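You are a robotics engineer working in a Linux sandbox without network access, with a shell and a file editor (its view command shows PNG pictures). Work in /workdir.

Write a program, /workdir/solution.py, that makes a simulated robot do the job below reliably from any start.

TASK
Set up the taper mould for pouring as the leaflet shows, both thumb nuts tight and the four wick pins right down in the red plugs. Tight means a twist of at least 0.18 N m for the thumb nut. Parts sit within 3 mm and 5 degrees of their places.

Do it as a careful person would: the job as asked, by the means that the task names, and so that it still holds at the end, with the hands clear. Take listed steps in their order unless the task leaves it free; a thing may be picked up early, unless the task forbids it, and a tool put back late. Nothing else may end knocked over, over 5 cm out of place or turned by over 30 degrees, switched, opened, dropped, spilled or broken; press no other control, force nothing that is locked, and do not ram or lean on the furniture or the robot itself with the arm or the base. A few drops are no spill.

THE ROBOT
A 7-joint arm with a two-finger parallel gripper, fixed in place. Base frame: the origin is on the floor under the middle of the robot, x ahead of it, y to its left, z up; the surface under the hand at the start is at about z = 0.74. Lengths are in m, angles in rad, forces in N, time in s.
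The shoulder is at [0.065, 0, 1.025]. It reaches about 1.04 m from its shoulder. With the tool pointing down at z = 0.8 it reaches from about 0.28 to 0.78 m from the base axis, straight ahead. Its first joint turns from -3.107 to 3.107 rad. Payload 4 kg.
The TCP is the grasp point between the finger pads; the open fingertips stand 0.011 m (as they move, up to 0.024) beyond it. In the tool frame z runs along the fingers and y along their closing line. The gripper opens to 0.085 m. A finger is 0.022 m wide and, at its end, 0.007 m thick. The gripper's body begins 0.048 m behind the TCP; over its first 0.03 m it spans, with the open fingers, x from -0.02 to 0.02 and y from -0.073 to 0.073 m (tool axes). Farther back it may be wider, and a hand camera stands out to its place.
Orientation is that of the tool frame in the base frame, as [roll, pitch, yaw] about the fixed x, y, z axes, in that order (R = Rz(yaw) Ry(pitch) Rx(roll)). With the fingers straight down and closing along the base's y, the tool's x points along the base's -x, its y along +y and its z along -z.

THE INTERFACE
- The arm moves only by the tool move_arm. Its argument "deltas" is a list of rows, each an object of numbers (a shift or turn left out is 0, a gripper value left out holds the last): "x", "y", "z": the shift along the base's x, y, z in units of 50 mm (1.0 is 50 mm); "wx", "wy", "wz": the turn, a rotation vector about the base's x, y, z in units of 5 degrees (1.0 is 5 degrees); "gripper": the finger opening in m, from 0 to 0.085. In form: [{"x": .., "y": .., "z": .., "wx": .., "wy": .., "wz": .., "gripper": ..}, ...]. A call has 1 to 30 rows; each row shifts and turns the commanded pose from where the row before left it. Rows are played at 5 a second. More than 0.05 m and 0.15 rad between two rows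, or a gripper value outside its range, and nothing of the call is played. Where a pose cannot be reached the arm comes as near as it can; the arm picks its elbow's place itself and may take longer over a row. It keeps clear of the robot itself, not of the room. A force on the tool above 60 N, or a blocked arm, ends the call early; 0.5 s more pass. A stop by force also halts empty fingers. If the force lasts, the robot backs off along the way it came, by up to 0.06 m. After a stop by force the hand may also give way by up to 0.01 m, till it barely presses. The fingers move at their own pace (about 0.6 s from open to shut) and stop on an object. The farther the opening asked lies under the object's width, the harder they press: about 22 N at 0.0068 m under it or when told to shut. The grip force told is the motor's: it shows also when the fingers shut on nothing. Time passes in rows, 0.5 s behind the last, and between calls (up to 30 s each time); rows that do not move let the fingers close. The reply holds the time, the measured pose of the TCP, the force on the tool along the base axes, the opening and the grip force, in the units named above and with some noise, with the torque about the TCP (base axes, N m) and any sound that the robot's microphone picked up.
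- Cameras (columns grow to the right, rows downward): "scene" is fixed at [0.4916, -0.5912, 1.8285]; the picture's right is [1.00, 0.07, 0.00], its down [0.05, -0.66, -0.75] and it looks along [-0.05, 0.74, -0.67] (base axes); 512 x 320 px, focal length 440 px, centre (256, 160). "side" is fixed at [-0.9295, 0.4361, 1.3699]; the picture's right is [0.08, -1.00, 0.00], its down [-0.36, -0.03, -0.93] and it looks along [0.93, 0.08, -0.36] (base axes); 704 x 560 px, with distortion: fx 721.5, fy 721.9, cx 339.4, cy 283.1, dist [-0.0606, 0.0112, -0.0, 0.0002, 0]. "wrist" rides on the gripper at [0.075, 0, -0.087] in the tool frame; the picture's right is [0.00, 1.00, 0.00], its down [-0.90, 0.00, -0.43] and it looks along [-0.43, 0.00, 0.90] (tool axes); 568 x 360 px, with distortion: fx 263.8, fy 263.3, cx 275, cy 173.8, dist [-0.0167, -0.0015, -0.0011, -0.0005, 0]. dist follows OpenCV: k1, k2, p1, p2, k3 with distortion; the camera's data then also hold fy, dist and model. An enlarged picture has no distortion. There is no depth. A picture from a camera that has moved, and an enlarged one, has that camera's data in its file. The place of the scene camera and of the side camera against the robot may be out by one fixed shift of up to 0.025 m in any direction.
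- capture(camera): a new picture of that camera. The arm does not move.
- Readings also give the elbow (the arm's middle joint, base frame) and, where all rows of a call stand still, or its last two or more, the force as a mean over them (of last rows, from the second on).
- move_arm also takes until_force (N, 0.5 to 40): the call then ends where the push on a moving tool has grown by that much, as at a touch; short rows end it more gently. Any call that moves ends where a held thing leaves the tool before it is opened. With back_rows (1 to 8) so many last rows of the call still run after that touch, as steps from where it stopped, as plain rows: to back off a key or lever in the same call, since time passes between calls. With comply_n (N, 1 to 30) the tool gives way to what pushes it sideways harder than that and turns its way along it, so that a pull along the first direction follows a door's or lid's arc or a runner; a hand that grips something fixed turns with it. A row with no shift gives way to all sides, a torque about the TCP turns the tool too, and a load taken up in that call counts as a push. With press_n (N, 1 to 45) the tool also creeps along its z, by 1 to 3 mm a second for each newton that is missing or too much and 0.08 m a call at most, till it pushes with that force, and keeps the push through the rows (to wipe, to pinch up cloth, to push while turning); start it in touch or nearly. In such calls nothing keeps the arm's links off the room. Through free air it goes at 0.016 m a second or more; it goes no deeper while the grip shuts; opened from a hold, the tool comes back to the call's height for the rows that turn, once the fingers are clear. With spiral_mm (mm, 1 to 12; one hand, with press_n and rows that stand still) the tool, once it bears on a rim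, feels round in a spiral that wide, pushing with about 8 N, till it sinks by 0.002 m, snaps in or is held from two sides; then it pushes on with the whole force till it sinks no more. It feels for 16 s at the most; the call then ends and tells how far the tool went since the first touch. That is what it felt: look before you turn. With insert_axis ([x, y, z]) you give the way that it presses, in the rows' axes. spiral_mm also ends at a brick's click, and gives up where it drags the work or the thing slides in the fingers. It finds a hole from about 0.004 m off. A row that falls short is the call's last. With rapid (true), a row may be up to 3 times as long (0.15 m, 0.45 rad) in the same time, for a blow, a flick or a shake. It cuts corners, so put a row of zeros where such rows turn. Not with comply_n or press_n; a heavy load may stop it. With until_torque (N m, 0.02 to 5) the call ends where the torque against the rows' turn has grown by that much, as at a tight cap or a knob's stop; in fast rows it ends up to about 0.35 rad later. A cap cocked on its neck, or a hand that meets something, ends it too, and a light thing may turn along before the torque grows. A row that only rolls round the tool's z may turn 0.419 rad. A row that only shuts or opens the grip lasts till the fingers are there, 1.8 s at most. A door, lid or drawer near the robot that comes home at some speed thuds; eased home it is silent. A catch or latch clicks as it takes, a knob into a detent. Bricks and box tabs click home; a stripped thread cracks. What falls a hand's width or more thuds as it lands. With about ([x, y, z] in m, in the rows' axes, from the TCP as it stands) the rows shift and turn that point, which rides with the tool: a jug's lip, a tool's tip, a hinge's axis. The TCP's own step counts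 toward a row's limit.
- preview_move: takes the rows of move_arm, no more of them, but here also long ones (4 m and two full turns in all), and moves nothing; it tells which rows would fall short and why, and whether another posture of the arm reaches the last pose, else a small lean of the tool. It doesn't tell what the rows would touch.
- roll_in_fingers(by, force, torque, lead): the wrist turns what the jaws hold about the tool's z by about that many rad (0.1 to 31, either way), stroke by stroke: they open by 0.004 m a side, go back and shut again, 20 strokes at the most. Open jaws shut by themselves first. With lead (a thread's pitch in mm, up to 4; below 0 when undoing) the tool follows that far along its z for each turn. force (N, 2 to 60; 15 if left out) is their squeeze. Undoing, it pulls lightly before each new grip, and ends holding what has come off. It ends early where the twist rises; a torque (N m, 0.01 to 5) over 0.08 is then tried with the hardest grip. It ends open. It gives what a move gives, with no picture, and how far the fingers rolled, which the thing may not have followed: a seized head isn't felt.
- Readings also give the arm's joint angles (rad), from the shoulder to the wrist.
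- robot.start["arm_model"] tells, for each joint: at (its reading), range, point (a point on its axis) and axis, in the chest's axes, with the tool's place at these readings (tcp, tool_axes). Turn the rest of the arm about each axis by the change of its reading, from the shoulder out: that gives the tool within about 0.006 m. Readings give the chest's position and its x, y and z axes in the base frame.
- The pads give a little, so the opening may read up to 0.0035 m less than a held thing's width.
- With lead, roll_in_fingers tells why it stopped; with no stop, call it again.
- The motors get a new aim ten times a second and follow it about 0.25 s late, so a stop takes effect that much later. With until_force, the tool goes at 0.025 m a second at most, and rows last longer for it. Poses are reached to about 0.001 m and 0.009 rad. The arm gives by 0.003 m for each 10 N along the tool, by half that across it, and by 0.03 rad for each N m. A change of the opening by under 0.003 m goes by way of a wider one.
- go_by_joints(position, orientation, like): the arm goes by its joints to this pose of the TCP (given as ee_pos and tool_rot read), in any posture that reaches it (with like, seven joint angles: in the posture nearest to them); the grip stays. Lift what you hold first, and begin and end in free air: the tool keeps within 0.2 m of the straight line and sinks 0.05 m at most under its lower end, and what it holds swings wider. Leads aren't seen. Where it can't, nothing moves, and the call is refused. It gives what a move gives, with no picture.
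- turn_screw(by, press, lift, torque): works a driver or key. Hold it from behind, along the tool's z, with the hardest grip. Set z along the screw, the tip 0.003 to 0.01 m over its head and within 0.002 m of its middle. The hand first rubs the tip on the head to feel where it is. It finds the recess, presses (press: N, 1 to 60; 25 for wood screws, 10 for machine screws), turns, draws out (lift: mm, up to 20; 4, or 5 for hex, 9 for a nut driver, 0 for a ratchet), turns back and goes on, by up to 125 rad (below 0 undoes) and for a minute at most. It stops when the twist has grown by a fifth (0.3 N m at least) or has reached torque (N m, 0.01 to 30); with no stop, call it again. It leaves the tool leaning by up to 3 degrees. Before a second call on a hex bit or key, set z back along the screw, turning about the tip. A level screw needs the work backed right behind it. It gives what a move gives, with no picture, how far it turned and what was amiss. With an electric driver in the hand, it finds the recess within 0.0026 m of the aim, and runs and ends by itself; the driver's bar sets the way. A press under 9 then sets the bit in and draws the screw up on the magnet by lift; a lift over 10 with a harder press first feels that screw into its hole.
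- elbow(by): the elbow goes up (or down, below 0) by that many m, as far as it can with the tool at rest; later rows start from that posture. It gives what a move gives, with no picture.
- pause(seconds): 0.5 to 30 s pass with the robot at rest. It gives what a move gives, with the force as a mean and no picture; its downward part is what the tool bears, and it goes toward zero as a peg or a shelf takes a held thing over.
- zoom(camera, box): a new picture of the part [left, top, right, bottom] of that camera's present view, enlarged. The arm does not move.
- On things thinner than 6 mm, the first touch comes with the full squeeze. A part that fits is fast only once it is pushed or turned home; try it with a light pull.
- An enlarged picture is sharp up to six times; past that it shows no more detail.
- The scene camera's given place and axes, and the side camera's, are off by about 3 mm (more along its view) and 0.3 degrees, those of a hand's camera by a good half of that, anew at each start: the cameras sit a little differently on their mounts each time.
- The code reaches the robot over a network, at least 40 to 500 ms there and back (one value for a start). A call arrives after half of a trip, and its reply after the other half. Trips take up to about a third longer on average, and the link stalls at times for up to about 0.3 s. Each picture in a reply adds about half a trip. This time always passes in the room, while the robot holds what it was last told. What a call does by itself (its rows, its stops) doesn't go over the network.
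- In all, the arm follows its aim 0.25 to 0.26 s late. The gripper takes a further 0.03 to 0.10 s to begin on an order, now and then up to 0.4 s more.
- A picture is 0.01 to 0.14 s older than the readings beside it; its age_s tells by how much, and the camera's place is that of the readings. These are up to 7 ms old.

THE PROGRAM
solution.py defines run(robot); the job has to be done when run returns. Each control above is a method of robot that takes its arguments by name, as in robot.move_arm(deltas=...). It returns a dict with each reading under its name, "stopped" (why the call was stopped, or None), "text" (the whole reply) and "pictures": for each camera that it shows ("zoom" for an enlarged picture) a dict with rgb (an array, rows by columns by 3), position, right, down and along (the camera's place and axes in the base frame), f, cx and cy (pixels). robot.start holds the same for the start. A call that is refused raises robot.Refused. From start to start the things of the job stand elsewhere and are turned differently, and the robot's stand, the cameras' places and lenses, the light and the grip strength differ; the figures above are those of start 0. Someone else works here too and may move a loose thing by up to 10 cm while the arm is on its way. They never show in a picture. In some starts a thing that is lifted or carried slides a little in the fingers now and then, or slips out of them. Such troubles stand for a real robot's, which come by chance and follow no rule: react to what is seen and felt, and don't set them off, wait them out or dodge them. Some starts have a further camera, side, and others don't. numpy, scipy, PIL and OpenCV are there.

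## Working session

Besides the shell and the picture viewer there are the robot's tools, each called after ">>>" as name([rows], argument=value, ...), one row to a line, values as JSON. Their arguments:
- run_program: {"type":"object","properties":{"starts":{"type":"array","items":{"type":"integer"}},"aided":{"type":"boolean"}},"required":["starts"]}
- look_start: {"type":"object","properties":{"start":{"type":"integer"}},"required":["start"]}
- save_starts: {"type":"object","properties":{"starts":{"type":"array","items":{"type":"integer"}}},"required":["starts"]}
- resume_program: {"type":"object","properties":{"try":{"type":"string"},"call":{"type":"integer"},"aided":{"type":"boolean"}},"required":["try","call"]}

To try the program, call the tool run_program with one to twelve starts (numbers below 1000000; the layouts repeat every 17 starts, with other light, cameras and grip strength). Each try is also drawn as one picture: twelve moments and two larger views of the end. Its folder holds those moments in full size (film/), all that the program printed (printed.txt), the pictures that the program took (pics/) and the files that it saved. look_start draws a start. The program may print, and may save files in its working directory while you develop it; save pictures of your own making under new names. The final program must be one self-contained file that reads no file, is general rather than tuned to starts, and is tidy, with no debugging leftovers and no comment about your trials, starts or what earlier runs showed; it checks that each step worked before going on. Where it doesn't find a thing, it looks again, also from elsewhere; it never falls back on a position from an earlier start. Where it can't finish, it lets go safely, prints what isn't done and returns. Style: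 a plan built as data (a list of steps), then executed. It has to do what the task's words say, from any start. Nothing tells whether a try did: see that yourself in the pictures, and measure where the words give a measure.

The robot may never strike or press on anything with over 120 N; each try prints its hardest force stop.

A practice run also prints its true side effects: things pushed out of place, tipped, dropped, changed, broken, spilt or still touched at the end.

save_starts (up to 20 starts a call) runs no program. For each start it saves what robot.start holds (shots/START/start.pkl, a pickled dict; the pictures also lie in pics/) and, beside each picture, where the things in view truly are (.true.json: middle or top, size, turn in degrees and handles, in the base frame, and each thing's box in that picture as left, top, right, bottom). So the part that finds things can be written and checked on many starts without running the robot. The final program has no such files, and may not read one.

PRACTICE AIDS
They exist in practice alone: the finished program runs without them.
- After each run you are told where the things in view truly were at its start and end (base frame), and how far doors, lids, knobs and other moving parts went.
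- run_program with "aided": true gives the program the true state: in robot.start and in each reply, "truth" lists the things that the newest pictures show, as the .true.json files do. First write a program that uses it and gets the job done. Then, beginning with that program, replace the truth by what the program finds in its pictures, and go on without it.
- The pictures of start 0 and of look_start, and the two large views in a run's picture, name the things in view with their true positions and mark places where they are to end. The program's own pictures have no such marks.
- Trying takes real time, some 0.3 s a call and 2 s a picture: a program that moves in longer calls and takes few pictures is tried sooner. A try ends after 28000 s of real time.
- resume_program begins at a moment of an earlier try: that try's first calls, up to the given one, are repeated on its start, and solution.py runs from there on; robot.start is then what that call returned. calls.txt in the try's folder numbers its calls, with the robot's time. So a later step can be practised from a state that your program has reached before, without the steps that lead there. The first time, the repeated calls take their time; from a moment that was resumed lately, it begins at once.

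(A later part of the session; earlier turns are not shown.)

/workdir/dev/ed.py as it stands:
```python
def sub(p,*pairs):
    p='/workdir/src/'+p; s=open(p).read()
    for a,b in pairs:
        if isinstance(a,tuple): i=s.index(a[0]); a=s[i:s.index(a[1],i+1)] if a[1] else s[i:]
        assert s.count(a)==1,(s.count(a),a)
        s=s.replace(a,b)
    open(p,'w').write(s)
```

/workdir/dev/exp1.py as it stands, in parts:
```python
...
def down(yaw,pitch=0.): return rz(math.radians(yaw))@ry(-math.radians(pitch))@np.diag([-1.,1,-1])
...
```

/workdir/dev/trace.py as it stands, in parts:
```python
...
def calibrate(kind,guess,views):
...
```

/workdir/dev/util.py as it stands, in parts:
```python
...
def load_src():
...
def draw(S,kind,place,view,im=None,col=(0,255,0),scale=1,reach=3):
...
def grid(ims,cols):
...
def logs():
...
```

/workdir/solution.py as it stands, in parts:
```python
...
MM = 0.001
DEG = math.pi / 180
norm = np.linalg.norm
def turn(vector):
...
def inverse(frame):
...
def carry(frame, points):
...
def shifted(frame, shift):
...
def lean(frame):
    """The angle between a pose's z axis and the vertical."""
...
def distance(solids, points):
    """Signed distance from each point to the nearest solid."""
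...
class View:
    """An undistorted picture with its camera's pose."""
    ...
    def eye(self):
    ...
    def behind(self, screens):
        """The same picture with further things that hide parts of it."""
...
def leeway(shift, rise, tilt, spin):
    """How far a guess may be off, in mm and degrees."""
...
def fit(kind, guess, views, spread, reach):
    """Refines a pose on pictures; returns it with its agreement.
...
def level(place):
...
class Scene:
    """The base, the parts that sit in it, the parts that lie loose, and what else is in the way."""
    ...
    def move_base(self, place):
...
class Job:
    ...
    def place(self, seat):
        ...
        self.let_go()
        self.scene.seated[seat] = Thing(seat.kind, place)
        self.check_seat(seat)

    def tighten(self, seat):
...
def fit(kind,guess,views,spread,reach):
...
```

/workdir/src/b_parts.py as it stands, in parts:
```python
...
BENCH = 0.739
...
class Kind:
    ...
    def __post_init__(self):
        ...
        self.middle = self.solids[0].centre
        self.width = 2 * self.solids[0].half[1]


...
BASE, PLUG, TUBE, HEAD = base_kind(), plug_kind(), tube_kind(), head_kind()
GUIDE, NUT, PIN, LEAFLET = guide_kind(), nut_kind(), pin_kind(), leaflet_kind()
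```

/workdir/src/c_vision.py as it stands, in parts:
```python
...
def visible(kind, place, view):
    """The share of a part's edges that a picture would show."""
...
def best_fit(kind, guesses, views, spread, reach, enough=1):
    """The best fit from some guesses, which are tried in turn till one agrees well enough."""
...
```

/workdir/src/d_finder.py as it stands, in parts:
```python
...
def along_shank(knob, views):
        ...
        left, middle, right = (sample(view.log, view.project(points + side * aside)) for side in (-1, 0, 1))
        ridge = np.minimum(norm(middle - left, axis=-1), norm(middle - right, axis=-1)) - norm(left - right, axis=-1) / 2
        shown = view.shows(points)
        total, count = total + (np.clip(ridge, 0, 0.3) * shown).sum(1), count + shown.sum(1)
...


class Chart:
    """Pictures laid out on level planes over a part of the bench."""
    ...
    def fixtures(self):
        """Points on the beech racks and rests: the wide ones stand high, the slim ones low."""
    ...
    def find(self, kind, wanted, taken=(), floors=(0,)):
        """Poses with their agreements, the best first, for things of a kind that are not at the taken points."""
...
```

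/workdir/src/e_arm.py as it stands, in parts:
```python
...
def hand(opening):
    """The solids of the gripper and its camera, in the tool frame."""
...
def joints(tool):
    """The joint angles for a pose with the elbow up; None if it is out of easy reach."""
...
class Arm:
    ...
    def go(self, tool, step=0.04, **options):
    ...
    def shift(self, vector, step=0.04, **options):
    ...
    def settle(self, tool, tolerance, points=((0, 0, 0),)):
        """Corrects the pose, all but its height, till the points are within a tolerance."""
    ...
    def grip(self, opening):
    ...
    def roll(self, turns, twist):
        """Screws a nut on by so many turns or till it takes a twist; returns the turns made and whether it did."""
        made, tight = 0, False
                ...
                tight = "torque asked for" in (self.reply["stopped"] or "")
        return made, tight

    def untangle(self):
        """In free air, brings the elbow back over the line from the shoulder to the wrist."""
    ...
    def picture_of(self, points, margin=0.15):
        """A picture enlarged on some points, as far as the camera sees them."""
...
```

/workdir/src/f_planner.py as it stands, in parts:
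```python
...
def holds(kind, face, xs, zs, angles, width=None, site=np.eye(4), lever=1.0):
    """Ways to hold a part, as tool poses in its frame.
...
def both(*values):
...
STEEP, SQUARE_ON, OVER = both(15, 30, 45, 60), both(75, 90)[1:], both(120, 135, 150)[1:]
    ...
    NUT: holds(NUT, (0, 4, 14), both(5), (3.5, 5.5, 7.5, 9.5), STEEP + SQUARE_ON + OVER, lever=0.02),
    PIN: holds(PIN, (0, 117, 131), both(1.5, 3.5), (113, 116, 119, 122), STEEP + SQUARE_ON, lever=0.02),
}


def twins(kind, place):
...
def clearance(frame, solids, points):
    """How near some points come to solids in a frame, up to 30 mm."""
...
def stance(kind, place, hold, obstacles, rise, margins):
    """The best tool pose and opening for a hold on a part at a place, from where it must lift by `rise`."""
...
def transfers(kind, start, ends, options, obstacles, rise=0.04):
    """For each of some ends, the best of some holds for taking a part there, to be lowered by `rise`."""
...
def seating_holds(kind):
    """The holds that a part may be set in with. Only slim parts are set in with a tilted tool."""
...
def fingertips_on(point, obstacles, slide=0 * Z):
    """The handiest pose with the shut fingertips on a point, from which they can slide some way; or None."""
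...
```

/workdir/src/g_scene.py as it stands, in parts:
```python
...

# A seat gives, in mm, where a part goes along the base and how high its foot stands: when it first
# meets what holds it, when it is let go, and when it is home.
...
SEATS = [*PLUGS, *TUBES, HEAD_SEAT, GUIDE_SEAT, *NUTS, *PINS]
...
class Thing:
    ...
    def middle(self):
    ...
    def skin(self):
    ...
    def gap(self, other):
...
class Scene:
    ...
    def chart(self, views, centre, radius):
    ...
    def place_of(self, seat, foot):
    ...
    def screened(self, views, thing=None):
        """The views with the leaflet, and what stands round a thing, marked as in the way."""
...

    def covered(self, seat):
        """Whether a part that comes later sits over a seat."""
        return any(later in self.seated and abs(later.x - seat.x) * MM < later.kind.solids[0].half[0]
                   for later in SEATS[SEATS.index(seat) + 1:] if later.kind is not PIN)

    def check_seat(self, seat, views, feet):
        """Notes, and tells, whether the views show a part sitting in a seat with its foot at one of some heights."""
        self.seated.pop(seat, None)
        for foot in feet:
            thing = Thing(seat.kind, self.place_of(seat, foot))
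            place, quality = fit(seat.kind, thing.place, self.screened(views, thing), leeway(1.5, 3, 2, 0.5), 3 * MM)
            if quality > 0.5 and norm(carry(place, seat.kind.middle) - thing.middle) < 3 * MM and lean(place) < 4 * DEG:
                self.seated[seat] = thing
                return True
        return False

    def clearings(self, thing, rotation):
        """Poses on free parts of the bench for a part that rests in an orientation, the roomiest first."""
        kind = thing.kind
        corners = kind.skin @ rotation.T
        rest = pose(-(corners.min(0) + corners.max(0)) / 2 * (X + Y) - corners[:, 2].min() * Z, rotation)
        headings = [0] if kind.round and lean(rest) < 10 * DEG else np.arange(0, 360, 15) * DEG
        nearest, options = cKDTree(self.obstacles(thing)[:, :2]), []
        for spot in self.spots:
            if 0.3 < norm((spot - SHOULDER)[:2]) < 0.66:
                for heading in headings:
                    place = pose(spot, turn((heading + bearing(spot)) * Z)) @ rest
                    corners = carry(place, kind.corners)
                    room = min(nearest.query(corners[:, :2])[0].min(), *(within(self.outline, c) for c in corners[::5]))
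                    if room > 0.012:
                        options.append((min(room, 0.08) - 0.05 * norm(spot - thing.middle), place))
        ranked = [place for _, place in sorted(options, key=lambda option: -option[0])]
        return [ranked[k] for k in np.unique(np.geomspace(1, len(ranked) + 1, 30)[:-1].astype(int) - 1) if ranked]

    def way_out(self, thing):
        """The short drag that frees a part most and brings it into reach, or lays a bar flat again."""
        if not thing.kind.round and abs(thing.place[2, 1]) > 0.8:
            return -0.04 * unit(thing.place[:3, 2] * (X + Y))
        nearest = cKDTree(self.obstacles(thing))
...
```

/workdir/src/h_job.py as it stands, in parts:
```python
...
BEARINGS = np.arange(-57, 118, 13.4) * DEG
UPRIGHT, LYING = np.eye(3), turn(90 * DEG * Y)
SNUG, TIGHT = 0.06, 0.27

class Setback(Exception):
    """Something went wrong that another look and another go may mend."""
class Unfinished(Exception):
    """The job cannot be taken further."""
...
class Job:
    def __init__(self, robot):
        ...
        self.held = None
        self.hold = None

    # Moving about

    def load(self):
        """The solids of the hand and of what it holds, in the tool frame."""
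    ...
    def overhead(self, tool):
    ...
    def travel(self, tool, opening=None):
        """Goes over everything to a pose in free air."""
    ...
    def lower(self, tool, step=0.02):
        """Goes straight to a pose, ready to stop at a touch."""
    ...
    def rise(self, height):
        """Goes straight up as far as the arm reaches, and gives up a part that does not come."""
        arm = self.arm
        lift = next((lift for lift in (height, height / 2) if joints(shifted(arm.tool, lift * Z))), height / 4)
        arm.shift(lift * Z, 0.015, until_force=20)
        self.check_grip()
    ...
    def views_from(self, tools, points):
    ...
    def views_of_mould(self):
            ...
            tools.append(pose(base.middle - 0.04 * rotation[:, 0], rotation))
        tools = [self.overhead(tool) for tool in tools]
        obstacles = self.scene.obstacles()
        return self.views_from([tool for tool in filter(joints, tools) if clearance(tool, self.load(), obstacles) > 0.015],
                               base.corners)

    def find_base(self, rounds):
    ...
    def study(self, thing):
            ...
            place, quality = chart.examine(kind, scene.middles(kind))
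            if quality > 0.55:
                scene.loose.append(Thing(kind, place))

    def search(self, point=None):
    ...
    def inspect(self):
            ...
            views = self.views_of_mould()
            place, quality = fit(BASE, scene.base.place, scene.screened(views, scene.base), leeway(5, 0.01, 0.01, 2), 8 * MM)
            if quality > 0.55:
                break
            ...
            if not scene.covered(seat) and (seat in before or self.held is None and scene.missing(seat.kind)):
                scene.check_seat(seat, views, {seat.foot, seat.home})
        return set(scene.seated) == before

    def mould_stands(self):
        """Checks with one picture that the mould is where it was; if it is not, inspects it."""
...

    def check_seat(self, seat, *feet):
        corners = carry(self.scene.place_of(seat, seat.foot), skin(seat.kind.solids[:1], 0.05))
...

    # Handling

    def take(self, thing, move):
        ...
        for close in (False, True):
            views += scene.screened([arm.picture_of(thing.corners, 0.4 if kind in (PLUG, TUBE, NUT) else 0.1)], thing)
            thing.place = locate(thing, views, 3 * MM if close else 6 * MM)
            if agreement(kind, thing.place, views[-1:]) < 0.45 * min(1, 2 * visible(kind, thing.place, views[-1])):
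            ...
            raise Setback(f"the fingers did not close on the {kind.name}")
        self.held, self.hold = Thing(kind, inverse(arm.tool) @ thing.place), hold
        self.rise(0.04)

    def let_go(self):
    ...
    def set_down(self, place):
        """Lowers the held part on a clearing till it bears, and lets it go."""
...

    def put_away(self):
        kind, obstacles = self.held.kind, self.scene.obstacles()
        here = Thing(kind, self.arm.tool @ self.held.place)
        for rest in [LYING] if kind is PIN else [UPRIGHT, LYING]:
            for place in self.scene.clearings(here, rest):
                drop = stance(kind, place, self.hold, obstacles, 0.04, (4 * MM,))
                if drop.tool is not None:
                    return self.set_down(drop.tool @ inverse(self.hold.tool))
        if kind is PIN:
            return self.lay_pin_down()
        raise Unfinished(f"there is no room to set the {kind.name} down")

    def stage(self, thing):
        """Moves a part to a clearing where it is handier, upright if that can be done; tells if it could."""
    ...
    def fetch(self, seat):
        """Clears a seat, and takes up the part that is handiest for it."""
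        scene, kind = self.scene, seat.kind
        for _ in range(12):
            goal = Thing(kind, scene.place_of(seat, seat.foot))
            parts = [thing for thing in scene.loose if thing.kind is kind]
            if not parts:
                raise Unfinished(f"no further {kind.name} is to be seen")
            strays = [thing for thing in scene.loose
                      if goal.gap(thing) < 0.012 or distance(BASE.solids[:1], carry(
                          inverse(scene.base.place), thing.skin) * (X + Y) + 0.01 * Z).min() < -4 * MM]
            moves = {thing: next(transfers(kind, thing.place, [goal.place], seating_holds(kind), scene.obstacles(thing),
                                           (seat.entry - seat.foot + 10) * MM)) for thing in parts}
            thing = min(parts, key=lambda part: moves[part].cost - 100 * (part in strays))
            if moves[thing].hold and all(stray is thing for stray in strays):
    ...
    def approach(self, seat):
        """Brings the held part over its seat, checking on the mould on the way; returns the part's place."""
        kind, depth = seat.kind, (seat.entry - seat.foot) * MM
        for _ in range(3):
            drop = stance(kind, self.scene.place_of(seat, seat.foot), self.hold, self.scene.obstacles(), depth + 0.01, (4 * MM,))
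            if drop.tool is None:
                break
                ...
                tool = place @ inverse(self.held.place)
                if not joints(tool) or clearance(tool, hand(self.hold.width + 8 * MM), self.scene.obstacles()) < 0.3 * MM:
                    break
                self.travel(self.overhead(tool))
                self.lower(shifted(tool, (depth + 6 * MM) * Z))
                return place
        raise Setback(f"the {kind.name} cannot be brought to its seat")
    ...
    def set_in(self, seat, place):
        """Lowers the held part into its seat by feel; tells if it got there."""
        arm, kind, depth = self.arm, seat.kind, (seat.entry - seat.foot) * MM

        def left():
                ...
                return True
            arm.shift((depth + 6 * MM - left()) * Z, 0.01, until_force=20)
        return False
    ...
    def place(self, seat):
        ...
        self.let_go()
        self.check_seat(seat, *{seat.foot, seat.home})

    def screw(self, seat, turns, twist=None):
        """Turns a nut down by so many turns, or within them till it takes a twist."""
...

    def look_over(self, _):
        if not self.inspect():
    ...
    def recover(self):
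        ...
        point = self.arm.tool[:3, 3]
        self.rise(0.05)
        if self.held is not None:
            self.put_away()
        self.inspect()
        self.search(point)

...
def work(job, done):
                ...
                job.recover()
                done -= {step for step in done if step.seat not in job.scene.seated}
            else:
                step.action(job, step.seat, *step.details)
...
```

View /workdir/start0/pics/000_scene.png

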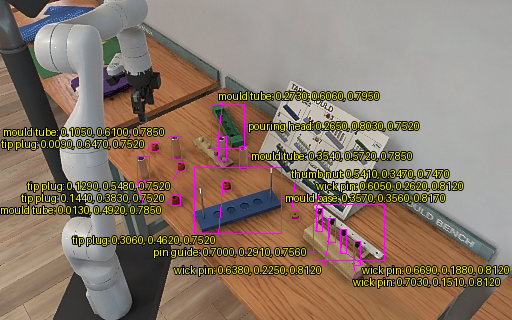

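```bash
cd /workdir && python3 - <<'E'
import json,glob
T=json.load(open(glob.glob('shots/1/pics/*scene*.true.json')[0]))
for t in (T if isinstance(T,list) else T.get('things',T)): print({k:v for k,v in t.items() if k!='box'})
E
python3 dev/stat.py 016; grep -h -A3 "roll\[" runs/016_*/trace.txt | head -40; cat runs/016_start68/printed.txt | tail -8
```

```text
{'name': 'mould base', 'centre': [0.495, 0.015, 0.817], 'size': [0.27, 0.08, 0.154], 'yaw': 180.0, 'tilt': 0, 'foot_top_z': [0.74, 0.894]}
{'name': 'tip plug', 'centre': [0.465, 0.445, 0.752], 'size': [0.029, 0.029, 0.024], 'yaw': -38.0, 'tilt': 0, 'foot_top_z': [0.74, 0.764]}
{'name': 'tip plug', 'centre': [0.542, 0.44, 0.752], 'size': [0.029, 0.029, 0.024], 'yaw': -108.0, 'tilt': 0, 'foot_top_z': [0.74, 0.764]}
{'name': 'tip plug', 'centre': [0.521, 0.257, 0.752], 'size': [0.029, 0.029, 0.024], 'yaw': -74.0, 'tilt': 0, 'foot_top_z': [0.74, 0.764]}
{'name': 'tip plug', 'centre': [0.406, 0.255, 0.752], 'size': [0.029, 0.029, 0.024], 'yaw': 139.0, 'tilt': 0, 'foot_top_z': [0.74, 0.764]}
{'name': 'mould tube', 'centre': [0.609, 0.505, 0.785], 'size': [0.026, 0.026, 0.09], 'yaw': -147.0, 'tilt': 0, 'foot_top_z': [0.74, 0.83]}
{'name': 'mould tube', 'centre': [0.474, 0.141, 0.785], 'size': [0.026, 0.026, 0.09], 'yaw': -114.0, 'tilt': 0, 'foot_top_z': [0.74, 0.83]}
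{'name': 'mould tube', 'centre': [0.643, 0.119, 0.785], 'size': [0.026, 0.026, 0.09], 'yaw': -77.0, 'tilt': 0, 'foot_top_z': [0.74, 0.83]}
{'name': 'mould tube', 'centre': [0.649, 0.564, 0.785], 'size': [0.026, 0.026, 0.09], 'yaw': 7.0, 'tilt': 0, 'foot_top_z': [0.74, 0.83]}
{'name': 'pouring head', 'centre': [0.768, 0.486, 0.752], 'size': [0.264, 0.048, 0.024], 'yaw': 116.0, 'tilt': 0, 'foot_top_z': [0.74, 0.764]}
{'name': 'pin guide', 'centre': [0.693, -0.192, 0.756], 'size': [0.264, 0.02, 0.008], 'yaw': -88.0, 'tilt': 0, 'foot_top_z': [0.752, 0.76]}
{'name': 'wick pin', 'centre': [0.592, -0.102, 0.812], 'size': [0.013, 0.013, 0.131], 'yaw': -85.0, 'tilt': 1, 'foot_top_z': [0.746, 0.878]}
{'name': 'wick pin', 'centre': [0.596, -0.152, 0.812], 'size': [0.013, 0.013, 0.131], 'yaw': -85.0, 'tilt': 1, 'foot_top_z': [0.746, 0.878]}
{'name': 'wick pin', 'centre': [0.598, -0.201, 0.812], 'size': [0.013, 0.013, 0.131], 'yaw': -85.0, 'tilt': 1, 'foot_top_z': [0.746, 0.878]}
{'name': 'wick pin', 'centre': [0.602, -0.251, 0.812], 'size': [0.013, 0.013, 0.131], 'yaw': -85.0, 'tilt': 1, 'foot_top_z': [0.746, 0.878]}
{'name': 'thumb nut', 'centre': [0.451, -0.118, 0.747], 'size': [0.026, 0.026, 0.014], 'yaw': -122.0, 'tilt': 0, 'foot_top_z': [0.74, 0.754]}
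check_seat   guide 0 n  2 q min 0.98 med 0.98 d [ 0.1  0.4  0.8] [ 0.3  0.7  0.1] rot [ 0.0 -0.3  0.1] [ 0.1  0.1  0.1] err [ 0.4  0.3 -0.2] [ 0.2  0.8  0.1]
check_seat   head  0 n  2 q min 0.94 med 0.95 d [ 0.1  0.2  0.5] [ 0.2  0.2  0.0] rot [-0.2 -0.2  0.0] [ 0.1  0.0  0.0] err [-0.2 -0.3 -0.6] [ 0.1  0.3  0.1]
check_seat   nut   0 n  4 q min 0.95 med 0.98 d [ 0.1 -0.2  1.9] [ 1.1  0.5  0.9] rot [ 0.2 -0.1  0.0] [ 0.9  0.3  0.0] err [ 0.9  0.1  1.6] [ 0.9  0.7  0.5]
check_seat   plug  0 n 16 q min 0.93 med 0.98 d [-0.1  0.4  0.8] [ 0.3  0.6  0.3] rot [-0.0 -0.5  0.0] [ 0.4  0.2  0.0] err [ 0.0  0.1 -0.2] [ 0.4  0.2  0.2]
check_seat   tube  0 n 15 q min 0.92 med 0.99 d [ 0.1  0.2  0.4] [ 0.4  0.6  0.5] rot [-0.0  0.1  0.0] [ 0.1  0.1  0.0] err [ 0.3  0.1 -0.6] [ 0.4  0.6  0.6]
follow_base  base  0 n 33 q min 0.81 med 0.93 d [ 0.2  0.1  0.0] [ 0.4  0.3  0.0] rot [ 0.0  0.0 -0.0] [ 0.0  0.0  0.1] err [ 0.3  0.2  0.1] [ 0.6  0.3  0.0]
follow_base  head  0 n  6 q min 0.28 med 0.85 d [ 0.1  0.7  0.0] [ 0.9  0.6  0.0] rot [ 0.0  0.0 -0.2] [ 0.0  0.0  0.3] err [-0.3  0.0 -1.0] [ 0.8  0.9  0.0]
look_in_hand guide 0 n  4 q min 0.91 med 0.94 d [-0.1  0.1 -0.5] [ 0.3  0.4  0.2] rot [-0.0 -0.0  0.0] [ 0.1  0.1  0.1] err [ 0.1  0.2 -0.2] [ 0.3  0.4  0.2]
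look_in_hand head  0 n  7 q min 0.16 med 0.83 d [-0.7 -0.2  0.5] [ 1.8  0.5  1.5] rot [ 0.2  0.3  0.1] [ 0.3  0.8  0.2] err [-0.3  0.1  0.1] [ 0.6  0.2  1.4]
look_in_hand nut   0 n  4 q min 0.78 med 0.84 d [ 0.5  0.1 -0.8] [ 0.2  0.3  0.5] rot [-0.2 -0.3  0.0] [ 0.3  0.2  0.0] err [ 1.0  0.0  0.5] [ 0.7  0.8  0.2]
look_in_hand plug  0 n 32 q min 0.87 med 0.93 d [-0.0 -0.0 -0.2] [ 0.5  0.3  0.4] rot [-0.0  0.3  0.0] [ 0.2  0.2  0.0] err [-0.7  0.2 -1.1] [ 0.3  0.5  0.6]
look_in_hand tube  0 n 32 q min 0.64 med 0.76 d [-0.0 -0.0 -0.2] [ 0.5  0.3  0.6] rot [-0.1 -0.2 -0.0] [ 0.3  0.4  0.0] err [ 0.1  0.2 -0.8] [ 0.5  0.5  0.5]
take         guide 3 n  2 q min 0.99 med 0.99 d [ 0.1 -0.1  0.5] [ 0.1  0.0  0.0] rot [-0.1 -0.2  0.0] [ 0.2  0.0  0.0] err [-0.0  0.0 -0.8] [ 0.4  0.9  0.2]
take         guide 4 n  2 q min 0.99 med 0.99 d [ 0.0  0.0 -0.1] [ 0.0  0.0  0.2] rot [ 0.0  0.0  0.0] [ 0.0  0.0  0.0] err [-0.0  0.0 -0.9] [ 0.4  0.9  0.1]
take         head  3 n  4 q min 0.91 med 0.97 d [ 0.1 -0.1  0.5] [ 0.3  0.1  0.5] rot [ 0.2 -0.4  0.0] [ 0.1  0.3  0.0] err [ 0.1 -0.2 -0.4] [ 0.4  0.8  0.5]
take         head  4 n  4 q min 0.91 med 0.96 d [-0.1 -0.0  0.0] [ 0.1  0.0  0.0] rot [ 0.0  0.0  0.0] [ 0.0  0.0  0.0] err [ 0.1 -0.2 -1.0] [ 0.3  0.8  0.0]
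take         nut   3 n  4 q min 0.88 med 0.93 d [ 0.0  0.4 -3.2] [ 0.7  0.1  0.5] rot [-0.5 -0.4 -0.1] [ 0.9  0.1  0.1] err [ 69.8 -78.8 -69.5] [ 103.9  118.0  105.1]
take         nut   4 n  4 q min 0.83 med 0.86 d [-0.1  0.3  0.0] [ 0.5  0.1  0.0] rot [ 0.0  0.0  0.0] [ 0.0  0.0  0.0] err [ 69.7 -78.2 -71.0] [ 104.6  117.7  105.0]
take         plug  3 n 18 q min 0.48 med 0.96 d [ 0.0  0.1  0.7] [ 0.2  0.1  0.4] rot [-0.1  0.2  0.0] [ 0.1  0.4  0.1] err [-0.1 -0.1 -0.5] [ 0.4  0.4  0.4]
take         plug  4 n 18 q min 0.48 med 0.97 d [-0.2 -0.2  0.0] [ 0.2  0.1  0.0] rot [ 0.0  0.0  0.0] [ 0.0  0.0  0.0] err [-0.3 -0.2 -1.3] [ 0.5  0.4  0.0]
take         tube  3 n 21 q min 0.86 med 0.94 d [-0.2 -0.1  0.3] [ 0.2  0.2  0.5] rot [-0.3  0.3  0.0] [ 0.3  0.3  0.0] err [ 0.1  0.0 -0.6] [ 0.3  0.4  0.6]
take         tube  4 n 21 q min 0.84 med 0.92 d [ 0.2  0.1  0.0] [ 0.3  0.2  0.0] rot [ 0.0  0.0  0.0] [ 0.0  0.0  0.0] err [ 0.2  0.1 -1.0] [ 0.5  0.3  0.0]
   #318 t705 roll[0] {'by': 31, 'force': 15, 'torque': 0.27, 'lead': 1} p [ 335.2 -161.3  916.4] F [ 0.8  0.0  0.4] w37.5 j3 0.5 j7 -2.6  fingers rolled: 15.359
   #319 t710 move[23] {'until_force': 6} p [ 335.8 -161.2  916.2] F [-0.4 -1.1  1.0] w37.5 j3 0.1 j7 0.1 
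   #320 t711 move[2] {'until_force': 6} p [ 335.4 -162.1  916.3] F [-0.1 -0.7  0.5] w37.5 j3 0.1 j7 0.1 
   #321 t712 move[2] {'until_force': 6} p [ 335.0 -161.9  916.8] F [ 0.1 -0.1 -0.3] w37.5 j3 0.1 j7 0.1 
   #322 t774 roll[0] {'by': 31, 'force': 15, 'torque': 0.27, 'lead': 1} p [ 334.2 -162.1  914.4] F [ 0.3  0.8 -0.3] w39.2 j3 0.8 j7 -2.6  fingers rolled: 15.533
   #323 t780 move[24] {'until_force': 6} p [ 334.2 -162.4  914.2] F [ 0.0  0.0  0.2] w39.2 j3 0.2 j7 0.1 
   #324 t781 move[2] {'until_force': 6} p [ 334.2 -162.2  914.1] F [ 0.1  0.3 -0.6] w39.2 j3 0.2 j7 0.1 
   #325 t782 move[2] {'until_force': 6} p [ 334.2 -162.2  914.1] F [ 0.0 -0.3  0.1] w39.2 j3 0.2 j7 0.1 
--
   #327 t857 roll[0] {'by': 31, 'force': 15, 'torque': 0.27, 'lead': 1} p [ 335.1 -162.3  913.3] F [ 0.2  0.5  0.2] w39.7 j3 1.5 j7 -2.3 the twist at the wrist rose to the torque asked for fingers rolled: 16.668
   #328 t858 move[2]  p [ 335.1 -162.2  924.4] F [-0.6  0.6 -0.1] w39.0 j3 1.5 j7 -2.4 
> check_seat ('nut', -115)
     fit nut pics [329] q0.98 d [-1.5  0.6  1.4] rot [ 0.0 -0.4 -0.0] foot143.4 err [-1.6  0.6  2.4] i92
--
   #423 t1034 roll[0] {'by': 31, 'force': 15, 'torque': 0.27, 'lead': 1} p [ 380.6   16.2  915.5] F [-0.4 -0.5  0.9] w37.7 j3 0.3 j7 -2.6  fingers rolled: 15.184
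   #424 t1104 roll[0] {'by': 31, 'force': 15, 'torque': 0.27, 'lead': 1} p [ 380.4   16.4  912.3] F [-0.2 -0.7 -0.8] w37.7 j3 0.4 j7 -2.7  fingers rolled: 15.882
   #425 t1184 roll[0] {'by': 31, 'force': 15, 'torque': 0.27, 'lead': 1} p [ 380.1   15.6  910.4] F [ 0.0  0.4 -0.4] w37.0 j3 0.2 j7 -1.2  fingers rolled: 14.12
   #426 t1188 move[11] {'until_force': 6} p [ 380.7   16.9  910.2] F [-0.7  0.2 -0.3] w37.0 j3 -0.0 j7 -0.1 
   #427 t1221 roll[0] {'by': 31, 'force': 15, 'torque': 0.27, 'lead': 1} p [ 380.2   16.2  911.6] F [ 0.4 -0.2 -1.0] w39.9 j3 1.2 j7 -1.2 the twist at the wrist rose to the torque asked for fingers rolled: 4.416
   #428 t1222 move[5]  p [ 380.3   16.3  956.6] F [ 1.0 -0.5 -0.1] w39.9 j3 1.3 j7 -1.3 
> check_seat ('nut', -115)
     fit nut pics [429] q0.98 d [-0.2 -0.9  0.6] rot [ 1.0  0.1  0.0] foot142.6 err [ 0.6 -0.3  1.6] i103
Not done: thumb nut 1 tight
Not done: thumb nut 2 on its stud
Not done: thumb nut 2 tight
Not done: wick pin 1 down in its plug
Not done: wick pin 2 down in its plug
Not done: wick pin 3 down in its plug
Not done: wick pin 4 down in its plug
calls 317 real 1029 cpu 94
```

```bash
cd /workdir/dev && python3 - <<'E'
from ed import sub
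sub('g_scene.py',
(("    def covered(self, seat):","    def clearings("),'''    def covered(self, seat):
        """Whether a part that comes later sits over a seat."""
        return any(abs(later.x - seat.x) * MM < max(later.kind.half_length, seat.kind.half_length)
                   for later in SEATS[SEATS.index(seat) + 1:] if later in self.seated)

    def seat_part(self, seat, place):
        """Notes a part at a place as sitting in a seat, if it does; tells if it does."""
        local = inverse(self.base.place) @ place
        foot = carry(local, seat.kind.middle)[2] - seat.kind.middle[2]
        part = Thing(seat.kind, self.place_of(seat, np.clip(foot / MM, seat.home, seat.foot)))
        upright = lean(place) < 4 * DEG or seat.kind.reversible and lean(place) > 176 * DEG
        if upright and norm(carry(place, seat.kind.middle) - part.middle) < 3 * MM:
            self.seated[seat] = part
        return seat in self.seated

    def check_seat(self, seat, views):
        """Notes, and tells, whether the views show a part sitting in a seat."""
        self.seated.pop(seat, None)
        places = [self.place_of(seat, foot) for foot in np.arange(seat.home, seat.foot + 2, 4)]
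        views = self.screened(views, Thing(seat.kind, places[0]))
        place, quality = best_fit(seat.kind, places, views, leeway(1.5, 3, 2, 0.5), 3 * MM, 0.85)
        return quality > 0.5 and self.seat_part(seat, place)

    def add(self, thing):
        """Notes a part that was found, in a seat or loose."""
        if not any(self.seat_part(seat, thing.place) for seat in SEATS
                   if seat.kind is thing.kind and seat not in self.seated):
            self.loose.append(thing)

    def strays(self, goal):
        """The loose parts that lie on the base, or where a part is to go."""
        def over_base(thing):
            points = carry(inverse(self.base.place), thing.skin) * (X + Y) + BASE.middle
            return distance(BASE.solids[:1], points).min() < -4 * MM

        return [thing for thing in self.loose if over_base(thing) or goal.gap(thing) < 0.012]

'''),
)
sub('b_parts.py',("        self.width = 2 * self.solids[0].half[1]\n","        self.half_length, self.width = self.solids[0].half[:2] * (1, 2)\n"))
sub('h_job.py',
("UPRIGHT, LYING = np.eye(3), turn(90 * DEG * Y)\n","UPRIGHT, LYING, LEANING = (turn(degrees * DEG * Y) for degrees in (0, 90, 62))\n"),
("        self.hold = None\n","        self.hold = None\n        self.source = None\n"),
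("        lift = next((lift for lift in (height, height / 2) if joints(shifted(arm.tool, lift * Z))), height / 4)\n",
 "        lift = next((lift for lift in np.arange(height, 0.01, -5 * MM) if joints(shifted(arm.tool, lift * Z))), 0.01)\n"),
("""        tools = [self.overhead(tool) for tool in tools]
        obstacles = self.scene.obstacles()
        return self.views_from([tool for tool in filter(joints, tools) if clearance(tool, self.load(), obstacles) > 0.015],
                               base.corners)
""","""        obstacles, tools = self.scene.obstacles(), filter(joints, map(self.overhead, tools))
        tools = [tool for tool in tools if clearance(tool, self.load(), obstacles) > 0.015]
        return self.views_from(tools, base.corners)
"""),
("            if quality > 0.55:\n                scene.loose.append(Thing(kind, place))\n","            if quality > 0.55:\n                scene.add(Thing(kind, place))\n"),
("""            place, quality = fit(BASE, scene.base.place, scene.screened(views, scene.base), leeway(5, 0.01, 0.01, 2), 8 * MM)
""","""            clear = scene.screened(views, scene.base)
            place, quality = fit(BASE, scene.base.place, clear, leeway(5, 0.01, 0.01, 2), 8 * MM)
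"""),
("                scene.check_seat(seat, views, {seat.foot, seat.home})\n","                scene.check_seat(seat, views)\n"),
(("    def check_seat(self, seat, *feet):","    # Handling"),'''    def check_seat(self, seat, home=False):
        """Makes sure with a picture that a part sits in its seat and, if asked, that it is right down."""
        scene, kind = self.scene, seat.kind
        corners = carry(scene.place_of(seat, seat.foot), skin(kind.solids[:1], 0.05))
        if not scene.check_seat(seat, [self.picture_of(corners, 0.5 if kind.round else 0.05)]):
            raise Setback(f"the {kind.name} does not sit as it should")
        if home and scene.seated[seat].place[2, 3] > BENCH + (seat.home + 2.5) * MM:
            raise Setback(f"the {kind.name} is not right down")

'''),
("""            views += scene.screened([arm.picture_of(thing.corners, 0.4 if kind in (PLUG, TUBE, NUT) else 0.1)], thing)
""","""            margin = 0.4 if kind in (PLUG, TUBE, NUT) else 0.1
            views += scene.screened([arm.picture_of(thing.corners, margin)], thing)
"""),
("""        self.held, self.hold = Thing(kind, inverse(arm.tool) @ thing.place), hold
        self.rise(0.04)
""","""        self.held, self.hold, self.source = Thing(kind, inverse(arm.tool) @ thing.place), hold, thing.place
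        self.rise(0.05)
"""),
(("    def put_away(self):","    def stage("),'''    def put_away(self):
        """Sets the held part down on a clearing, or else where it was taken from."""
        kind, obstacles = self.held.kind, self.scene.obstacles()
        here, hold = Thing(kind, self.arm.tool @ self.held.place), self.hold._replace(tool=inverse(self.held.place))
        places = (place for rest in ([LYING, LEANING] if kind is PIN else [UPRIGHT, LYING])
                  for place in self.scene.clearings(here, rest))
        drops = (stance(kind, place, hold, obstacles, 0.04, (4 * MM,)).tool for place in places)
        self.set_down(next((tool @ self.held.place for tool in drops if tool is not None), self.source))

'''),
(("            strays = [thing for thing in scene.loose","            moves = "),"            strays = scene.strays(goal)\n"),
("""            moves = {thing: next(transfers(kind, thing.place, [goal.place], seating_holds(kind), scene.obstacles(thing),
                                           (seat.entry - seat.foot + 10) * MM)) for thing in parts}
""","""            moves = {part: next(transfers(kind, part.place, [goal.place], seating_holds(kind),
                                          scene.obstacles(part), seat.depth + 0.01)) for part in parts}
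"""),
("""        kind, depth = seat.kind, (seat.entry - seat.foot) * MM
        for _ in range(3):
            drop = stance(kind, self.scene.place_of(seat, seat.foot), self.hold, self.scene.obstacles(), depth + 0.01, (4 * MM,))
""","""        scene, kind = self.scene, seat.kind
        for _ in range(3):
            obstacles = scene.obstacles()
            drop = stance(kind, scene.place_of(seat, seat.foot), self.hold, obstacles, seat.depth + 0.01, (4 * MM,))
"""),
("clearance(tool, hand(self.hold.width + 8 * MM), self.scene.obstacles()) < 0.3 * MM:","clearance(tool, hand(self.hold.width + 8 * MM), obstacles) < 0.3 * MM:"),
("                self.lower(shifted(tool, (depth + 6 * MM) * Z))\n","                self.lower(shifted(tool, (seat.depth + 6 * MM) * Z))\n"),
("        arm, kind, depth = self.arm, seat.kind, (seat.entry - seat.foot) * MM\n","        arm, kind = self.arm, seat.kind\n"),
("            arm.shift((depth + 6 * MM - left()) * Z,","            arm.shift((seat.depth + 6 * MM - left()) * Z,"),
("        self.check_seat(seat, *{seat.foot, seat.home})\n","        self.check_seat(seat)\n"),
(("    def screw(self, seat","    def look_over("),'''    def hover(self, seat, aim, opening):
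        """Goes over a seated part to work on it; returns the pose that `aim` finds for it and what is round it."""
        for _ in range(3):
            part = self.scene.seated[seat]
            tool = aim(part, self.scene.obstacles(part))
            if tool is None:
                raise Unfinished(f"there is no room to work on the {seat.kind.name}")
            self.travel(self.overhead(shifted(tool, 0.03 * Z)), max(opening, 0.04))
            if self.mould_stands():
                self.arm.grip(opening)
                return tool
        raise Setback("the mould does not keep its place")

    def screw(self, seat, turns, twist=None):
        """Turns a nut down by so many turns, or within them till it takes a twist."""
        arm = self.arm
        tool = self.hover(seat, lambda nut, around: stance(NUT, nut.place, KNURL, around, 0.02, (6 * MM,)).tool, 0.04)
        self.lower(tool, 0.01)
        arm.settle(tool, 0.5 * MM)
        taken = arm.roll(turns, twist or SNUG)
        self.rise(0.045)
        self.check_seat(seat, home=bool(twist))
        self.rise(0.1)
        arm.untangle()
        if twist and not taken:
            raise Setback("the nut did not take the twist")

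    def press(self, seat):
        """Pushes a pin right down with the shut fingertips."""
        arm, top = self.arm, (seat.home * MM + PIN.corners[:, 2].max()) * Z + seat.x * MM * X
        tool = self.hover(seat, lambda _, around: fingertips_on(carry(self.scene.base.place, top), around), 0)
        self.lower(shifted(tool, 0.015 * Z))
        arm.settle(tool, 0.8 * MM)
        bears = not arm.go(shifted(tool, -8 * MM * Z), 2 * MM, until_force=15)
        proud = arm.tool[2, 3] - tool[2, 3]
        self.rise(0.045)
        arm.grip(0.04)
        self.check_seat(seat, home=True)
        if not bears or proud > 6 * MM:
            raise Setback("the pin is not right down")

'''),
("""        if self.held is not None:
            self.rise(0.05)
            self.put_away()
        self.travel(""","""        self.rise(0.05)
        if self.held is not None:
            self.put_away()
        self.travel("""),
("                done -= {step for step in done if step.seat not in job.scene.seated}\n","                done -= {each for each in done if each.seat not in job.scene.seated}\n"),
)
sub('g_scene.py',
(("# A seat gives, in mm","PLUGS = "),'''
class Seat(namedtuple("Seat", "kind x entry foot home")):
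    """Where a part goes along the base, in mm, and how high its foot stands: when it first meets what
    holds it, when it is let go, and when it is home."""

    @property
    def depth(self):
        return (self.entry - self.foot) * MM


'''))
sub('e_arm.py',("till it takes a twist; returns the turns made and whether it did.","till it takes a twist; tells if it took that."),("        return made, tight\n","        return tight\n"))
sub('f_planner.py',("""both(1.5, 3.5), (113, 116, 119, 122), STEEP + SQUARE_ON, lever=0.02),
}
""","""both(1.5, 3.5), (113, 116, 119, 122), STEEP + SQUARE_ON, lever=0.02),
}
KNURL, = holds(NUT, (0, 4, 14), [0], [5.5], [0])
"""))
E
cd /workdir; awk 'length>120{print FILENAME": "FNR": "length}' src/*.py; dev/build.sh final; python3 -m pyflakes solution.py; python3 -c "import pyflakes" 
```

```text
src/d_finder.py: 77: 121
1831 solution.py
python3.13: No module named pyflakes
Traceback (most recent call last):
  File "<string>", line 1, in <module>
    import pyflakes
ModuleNotFoundError: No module named 'pyflakes'
```

```bash
cd /workdir/dev && cat > lint.py <<'E'
import ast,sys,builtins,symtable,re
p=sys.argv[1] if len(sys.argv)>1 else '/workdir/solution.py'
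src=open(p).read(); top=symtable.symtable(src,p,'exec')
defined={s.get_name() for s in top.get_symbols() if s.is_assigned() or s.is_imported() or s.is_namespace()}|set(dir(builtins))
used=set()
def walk(t):
    for s in t.get_symbols():
        if s.is_referenced() and (s.is_global() or t is top):
            used.add(s.get_name())
            if s.get_name() not in defined: print('undefined',s.get_name(),'in',t.get_name())
        if t.get_type()=='function' and s.is_local() and not s.is_referenced() and not s.get_name().startswith(('_','.')) and s.get_name()!='self' and not any(s.get_name() in [q.get_name() for q in c.get_symbols()] for c in t.get_children()): print('unused local',s.get_name(),'in',t.get_name())
    for c in t.get_children(): walk(c)
walk(top)
tree=ast.parse(src)
for n in defined-used-set(dir(builtins))-{'run'}:
    if not n.startswith('_'): print('unused global',n)
attrs={n.attr for n in ast.walk(tree) if isinstance(n,ast.Attribute) and isinstance(n.ctx,ast.Load)}
for c in ast.walk(tree):
    if isinstance(c,ast.ClassDef):
        for f in c.body:
            if isinstance(f,ast.FunctionDef) and not f.name.startswith('_') and f.name not in attrs: print('unused method',c.name,f.name)
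for n in {n.attr for n in ast.walk(tree) if isinstance(n,ast.Attribute) and isinstance(n.ctx,ast.Store)}-attrs: print('unused attr',n)
for i,l in enumerate(src.split('# ---- development')[0].split('\n'),1):
    if len(l)>120: print('long line',i)
E
cat > build.sh <<'E'
#!/bin/bash
cd /workdir; cat src/*.py > /tmp/clean.py; python3 dev/lint.py /tmp/clean.py
if [ "$1" = final ]; then cat src/*.py > solution.py; else cat src/*.py dev/trace.py $1 > solution.py; fi
python3 -c "import ast;ast.parse(open('/workdir/solution.py').read())"; wc -l solution.py
E
python3 - <<'E'
from ed import sub
sub('d_finder.py',("""        ridge = np.minimum(norm(middle - left, axis=-1), norm(middle - right, axis=-1)) - norm(left - right, axis=-1) / 2
""","""        ridge = norm([middle - left, middle - right], axis=-1).min(0) - norm(left - right, axis=-1) / 2
"""))
E
./build.sh final
cat > tfind.py <<'E'
import sys; sys.path.insert(0,'/workdir/dev')
from util import *
import time
S=load_src(); L=logs()
N={'base':'mould base','plug':'tip plug','tube':'mould tube','head':'pouring head','guide':'pin guide','pin':'wick pin','nut':'thumb nut','leaflet':'x'}
for s,(T,log) in L.items():
    if len(sys.argv)>1 and str(s) not in sys.argv: continue
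    t0=time.time()
    V=[S.View(z).behind([(tool,S.hand(w+.002))]) for t,tool,w,z in log if t=='survey']
    B,q0=S.Chart(V,*S.WORKSPACE).find(S.BASE,1)[0]
    sc=S.Scene(S.level(B),V)
    m,p,q=S.calibrate(S.BASE,S.level(B),sc.screened([S.View(z).behind([(tool,S.hand(w+.002))]) for t,tool,w,z in log if t!='survey']))
    for v in V: v.camera=v.camera@m
    sc.move_base(p); C=sc.chart(V,*S.WORKSPACE); sc.fixtures,sc.spots=C.fixtures(),C.clearings()
    print('==',s,'layout',s%17,'base %.2f %.2f'%(q0,q),'leaflet',sc.leaflet is not None,len(sc.fixtures),len(sc.spots),'%.0fs'%(time.time()-t0))
    things=[]
    for kind in S.MOVABLE:
        t0=time.time(); F=C.find(kind,kind.count,[],(0,25,135))
        tr=[np.array(t['centre']) for t in T if t['name']==N[kind.name]]
        mid=(kind.skin.max(0)+kind.skin.min(0))/2
        err=lambda p:min([1000*np.linalg.norm(S.carry(p,mid)-c) for c in tr]+[999])
        print(' %-7s %.0fs'%(kind.name,time.time()-t0),' '.join('%s%.2f(%.0f,%.0f)'%('| ' if i==kind.count else '',q,err(p),np.degrees(S.lean(p))) for i,(p,q) in enumerate(F[:kind.count+2])))
        things+=[(kind.name,p) for p,q in F[:kind.count]]
    pickle.dump(dict(base=sc.base.place,things=things,fixtures=sc.fixtures,spots=sc.spots,leaflet=sc.leaflet,outline=sc.outline),open(f'/workdir/dev/w{s%17}.pkl','wb'))
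E
(python3 tfind.py 51 52 53 54 55 > /tmp/a.txt 2>&1 & sleep 3; python3 tfind.py 56 57 58 59 66 > /tmp/b.txt 2>&1; wait); cat /tmp/a.txt /tmp/b.txt
```

```text
unused local half_x in border
unused local half_y in border
unused local z in border
unused local height in silhouette
unused local angle in silhouette
unused local free in model_edges
unused local place in misfits
unused local light in lambda
unused local light in lambda
unused local light in lambda
unused local light in lambda
unused local light in lambda
unused local warm in lambda
unused local yellow in lambda
unused local light in lambda
unused local height in resting
unused local about in resting
unused local degrees in resting
unused local at in resting
unused local usual in __init__
unused local wide in fixtures
unused local reach in find
unused local height in untangle
unused local count in twins
unused local target in viewpoints
unused local obstacles in viewpoints
unused local corners in way
unused local height in way
unused local radius in way
unused local but in things
unused local kind in middles
unused local screens in screened
unused local goal in strays
unused local over_base in strays
unused local obstacles in views_of_mould
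unused local above in approach
1831 solution.py
== 52 layout 1 base 0.90 0.96 leaflet True 7100 947 8s
 head    5s 0.97(2,0)
 guide   3s 0.93(2,3)
 plug    2s 0.94(2,0) 0.94(2,0) 0.93(2,0) 0.93(1,0)
 nut     1s 0.92(2,0) 0.90(78,0)
 tube    2s 0.90(4,0) 0.87(3,0) 0.86(2,0) 0.86(3,0) | 0.19(152,0)
 pin     27s 0.89(4,1) 0.84(4,1) 0.81(14,10) 0.73(3,0) | 0.70(10,3) 0.68(2,0)
== 53 layout 2 base 0.94 1.00 leaflet True 6061 923 8s
 head    2s 0.87(3,0)
 guide   4s 0.96(2,3) | 0.64(340,4) 0.57(308,5)
 plug    2s 0.94(1,0) 0.93(1,0) 0.90(0,1) 0.89(1,1)
 nut     1s 0.93(126,0) 0.89(2,0)
 tube    2s 0.91(1,1) 0.91(4,0) 0.89(1,0) 0.86(3,0) | 0.18(356,0) 0.07(211,0)
 pin     2s 0.84(4,1) 0.78(3,1) 0.74(2,1) 0.72(3,1) | 0.31(607,0) 0.23(627,0)
== 51 layout 0 base 0.99 1.00 leaflet True 7903 972 8s
 head    2s 0.98(4,0)
 guide   4s 0.96(1,1)
 plug    2s 0.95(1,0) 0.92(1,0) 0.91(2,0) 0.83(1,1)
 nut     1s 0.93(2,0) 0.85(141,0)
 tube    2s 0.90(3,1) 0.88(3,0) 0.86(2,0) 0.72(3,0) | 0.24(769,0) 0.21(523,0)
 pin     7s 0.82(2,0) 0.77(635,0) 0.74(3,0) 0.74(2,0) | 0.68(2,1) 0.68(635,0)
== 57 layout 6 base 1.00 0.98 leaflet True 7468 906 10s
 head    2s 0.98(2,1)
 guide   4s 0.99(3,3)
 plug    2s 0.97(2,0) 0.93(1,0) 0.93(2,0) 0.90(1,0)
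 nut     1s 0.93(78,0) 0.91(2,0)
 tube    2s 0.90(1,0) 0.90(3,0) 0.87(1,1) 0.85(3,0) | 0.16(291,0)
 pin     2s 0.90(3,1) 0.85(3,1) 0.83(2,0) 0.83(3,0) | 0.59(542,0) 0.34(434,0)
== 58 layout 7 base 0.98 0.98 leaflet True 8051 994 7s
 head    2s 0.97(4,0)
 guide   4s 0.84(2,2)
 plug    20s 0.90(2,0) 0.80(1,1) 0.78(1,1) 0.64(2,1) | 0.31(23,0) 0.29(26,93)
 nut     1s 0.90(199,0) 0.77(3,0)
 tube    2s 0.86(3,1) 0.83(3,0) 0.80(2,1) 0.75(3,1) | 0.20(568,0) 0.09(432,0)
 pin     27s 0.84(4,0) 0.69(2,1) 0.65(9,131) 0.60(10,4) | 0.56(2,0) 0.55(186,0)
== 59 layout 8 base 0.42 0.48 leaflet True 6888 914 8s
 head    2s 0.94(2,1)
 guide   4s 0.98(2,4)
 plug    2s 0.96(1,0) 0.95(0,0) 0.92(1,0) 0.88(0,0)
 nut     1s 0.89(214,0) 0.81(2,0)
 tube    2s 0.97(2,0) 0.95(2,0) 0.91(2,0) 0.90(2,1) | 0.16(338,0) 0.14(116,0)
 pin     2s 0.93(3,1) 0.89(3,1) 0.87(1,1) 0.83(2,1) | 0.39(363,0) 0.38(267,0)
== 56 layout 5 base 1.00 0.99 leaflet True 6110 935 8s
 head    3s 0.93(3,1) | 0.32(66,3) 0.32(74,1)
 guide   4s 0.94(2,3)
 plug    2s 0.94(2,0) 0.93(2,0) 0.91(2,0) 0.81(3,0)
 nut     13s 0.94(163,0) 0.48(173,0) | 0.39(152,90) 0.30(253,91)
 tube    6s 0.93(2,52) 0.92(4,0) 0.91(3,1) 0.88(3,0) | 0.56(496,61) 0.49(503,92)
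 pin     1s 0.86(2,0) 0.85(3,1) 0.83(2,1) 0.75(3,1) | 0.38(450,0) 0.26(519,0)
== 66 layout 15 base 0.75 0.72 leaflet True 7312 996 7s
 head    5s 0.99(1,0) | 0.45(36,89)
 guide   5s 0.98(2,4) | 0.45(20,2) 0.37(137,4)
 plug    2s 0.97(2,0) 0.97(1,0) 0.96(1,0) 0.96(1,0)
 nut     1s 0.98(1,0) 0.95(87,0)
 tube    7s 0.92(2,90) 0.92(2,1) 0.90(7,1) 0.84(3,0) | 0.75(252,72) 0.51(137,95)
 pin     1s 0.88(3,0) 0.87(2,1) 0.84(3,1) 0.81(3,1) | 0.33(614,0) 0.26(647,0)
```

```bash
cd /workdir/dev && ls ../runs/01[23]_start*/log.pkl; cat > /tmp/v1.py <<'E'
import sys; sys.path.insert(0,'/workdir/dev')
from util import *
S=load_src()
def L(s): return pickle.load(open(sorted(glob.glob(f'/workdir/runs/01[23]_start{s}/log.pkl'))[-1],'rb'))
ims=[]
T,log=L(59); W=pickle.load(open('w8.pkl','rb'))
V=[S.View(z).behind([(tool,S.hand(w+.002))]) for t,tool,w,z in log if t=='survey']
C=[S.View(z).behind([(tool,S.hand(w+.002))]) for t,tool,w,z in log if t!='survey']
print(W['base'][:3,3],[t for t in T if 'base' in t['name']])
vs=sorted(V,key=lambda v:-S.visible(S.BASE,W['base'],v))[:2]+C[:2]
ims+=[draw(S,S.BASE,W['base'],v,scale=600/v.size[0]) for v in vs]
T,log=L(51); W=pickle.load(open('w0.pkl','rb'))
V=[S.View(z).behind([(tool,S.hand(w+.002))]) for t,tool,w,z in log if t=='survey']
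p=[p for k,p in W['things'] if k=='pin'][1]; print(p[:3,3])
ims+=[draw(S,S.PIN,p,v,scale=600/v.size[0]) for v in sorted(V,key=lambda v:-S.visible(S.PIN,p,v))[:2]]
cv2.imwrite('/tmp/show.png',grid(ims,2))
E
python3 /tmp/v1.py
```

```text
../runs/012_start52/log.pkl
../runs/012_start53/log.pkl
../runs/012_start57/log.pkl
../runs/012_start58/log.pkl
../runs/012_start59/log.pkl
../runs/013_start51/log.pkl
../runs/013_start56/log.pkl
../runs/013_start66/log.pkl
[ 0.47  0.05  0.74] [{'name': 'mould base', 'centre': [0.446, 0.046, 0.817], 'size': [0.27, 0.08, 0.154], 'yaw': -174.0, 'tilt': 0, 'foot_top_z': [0.74, 0.894]}]
[ 0.01  0.49  0.77]
```

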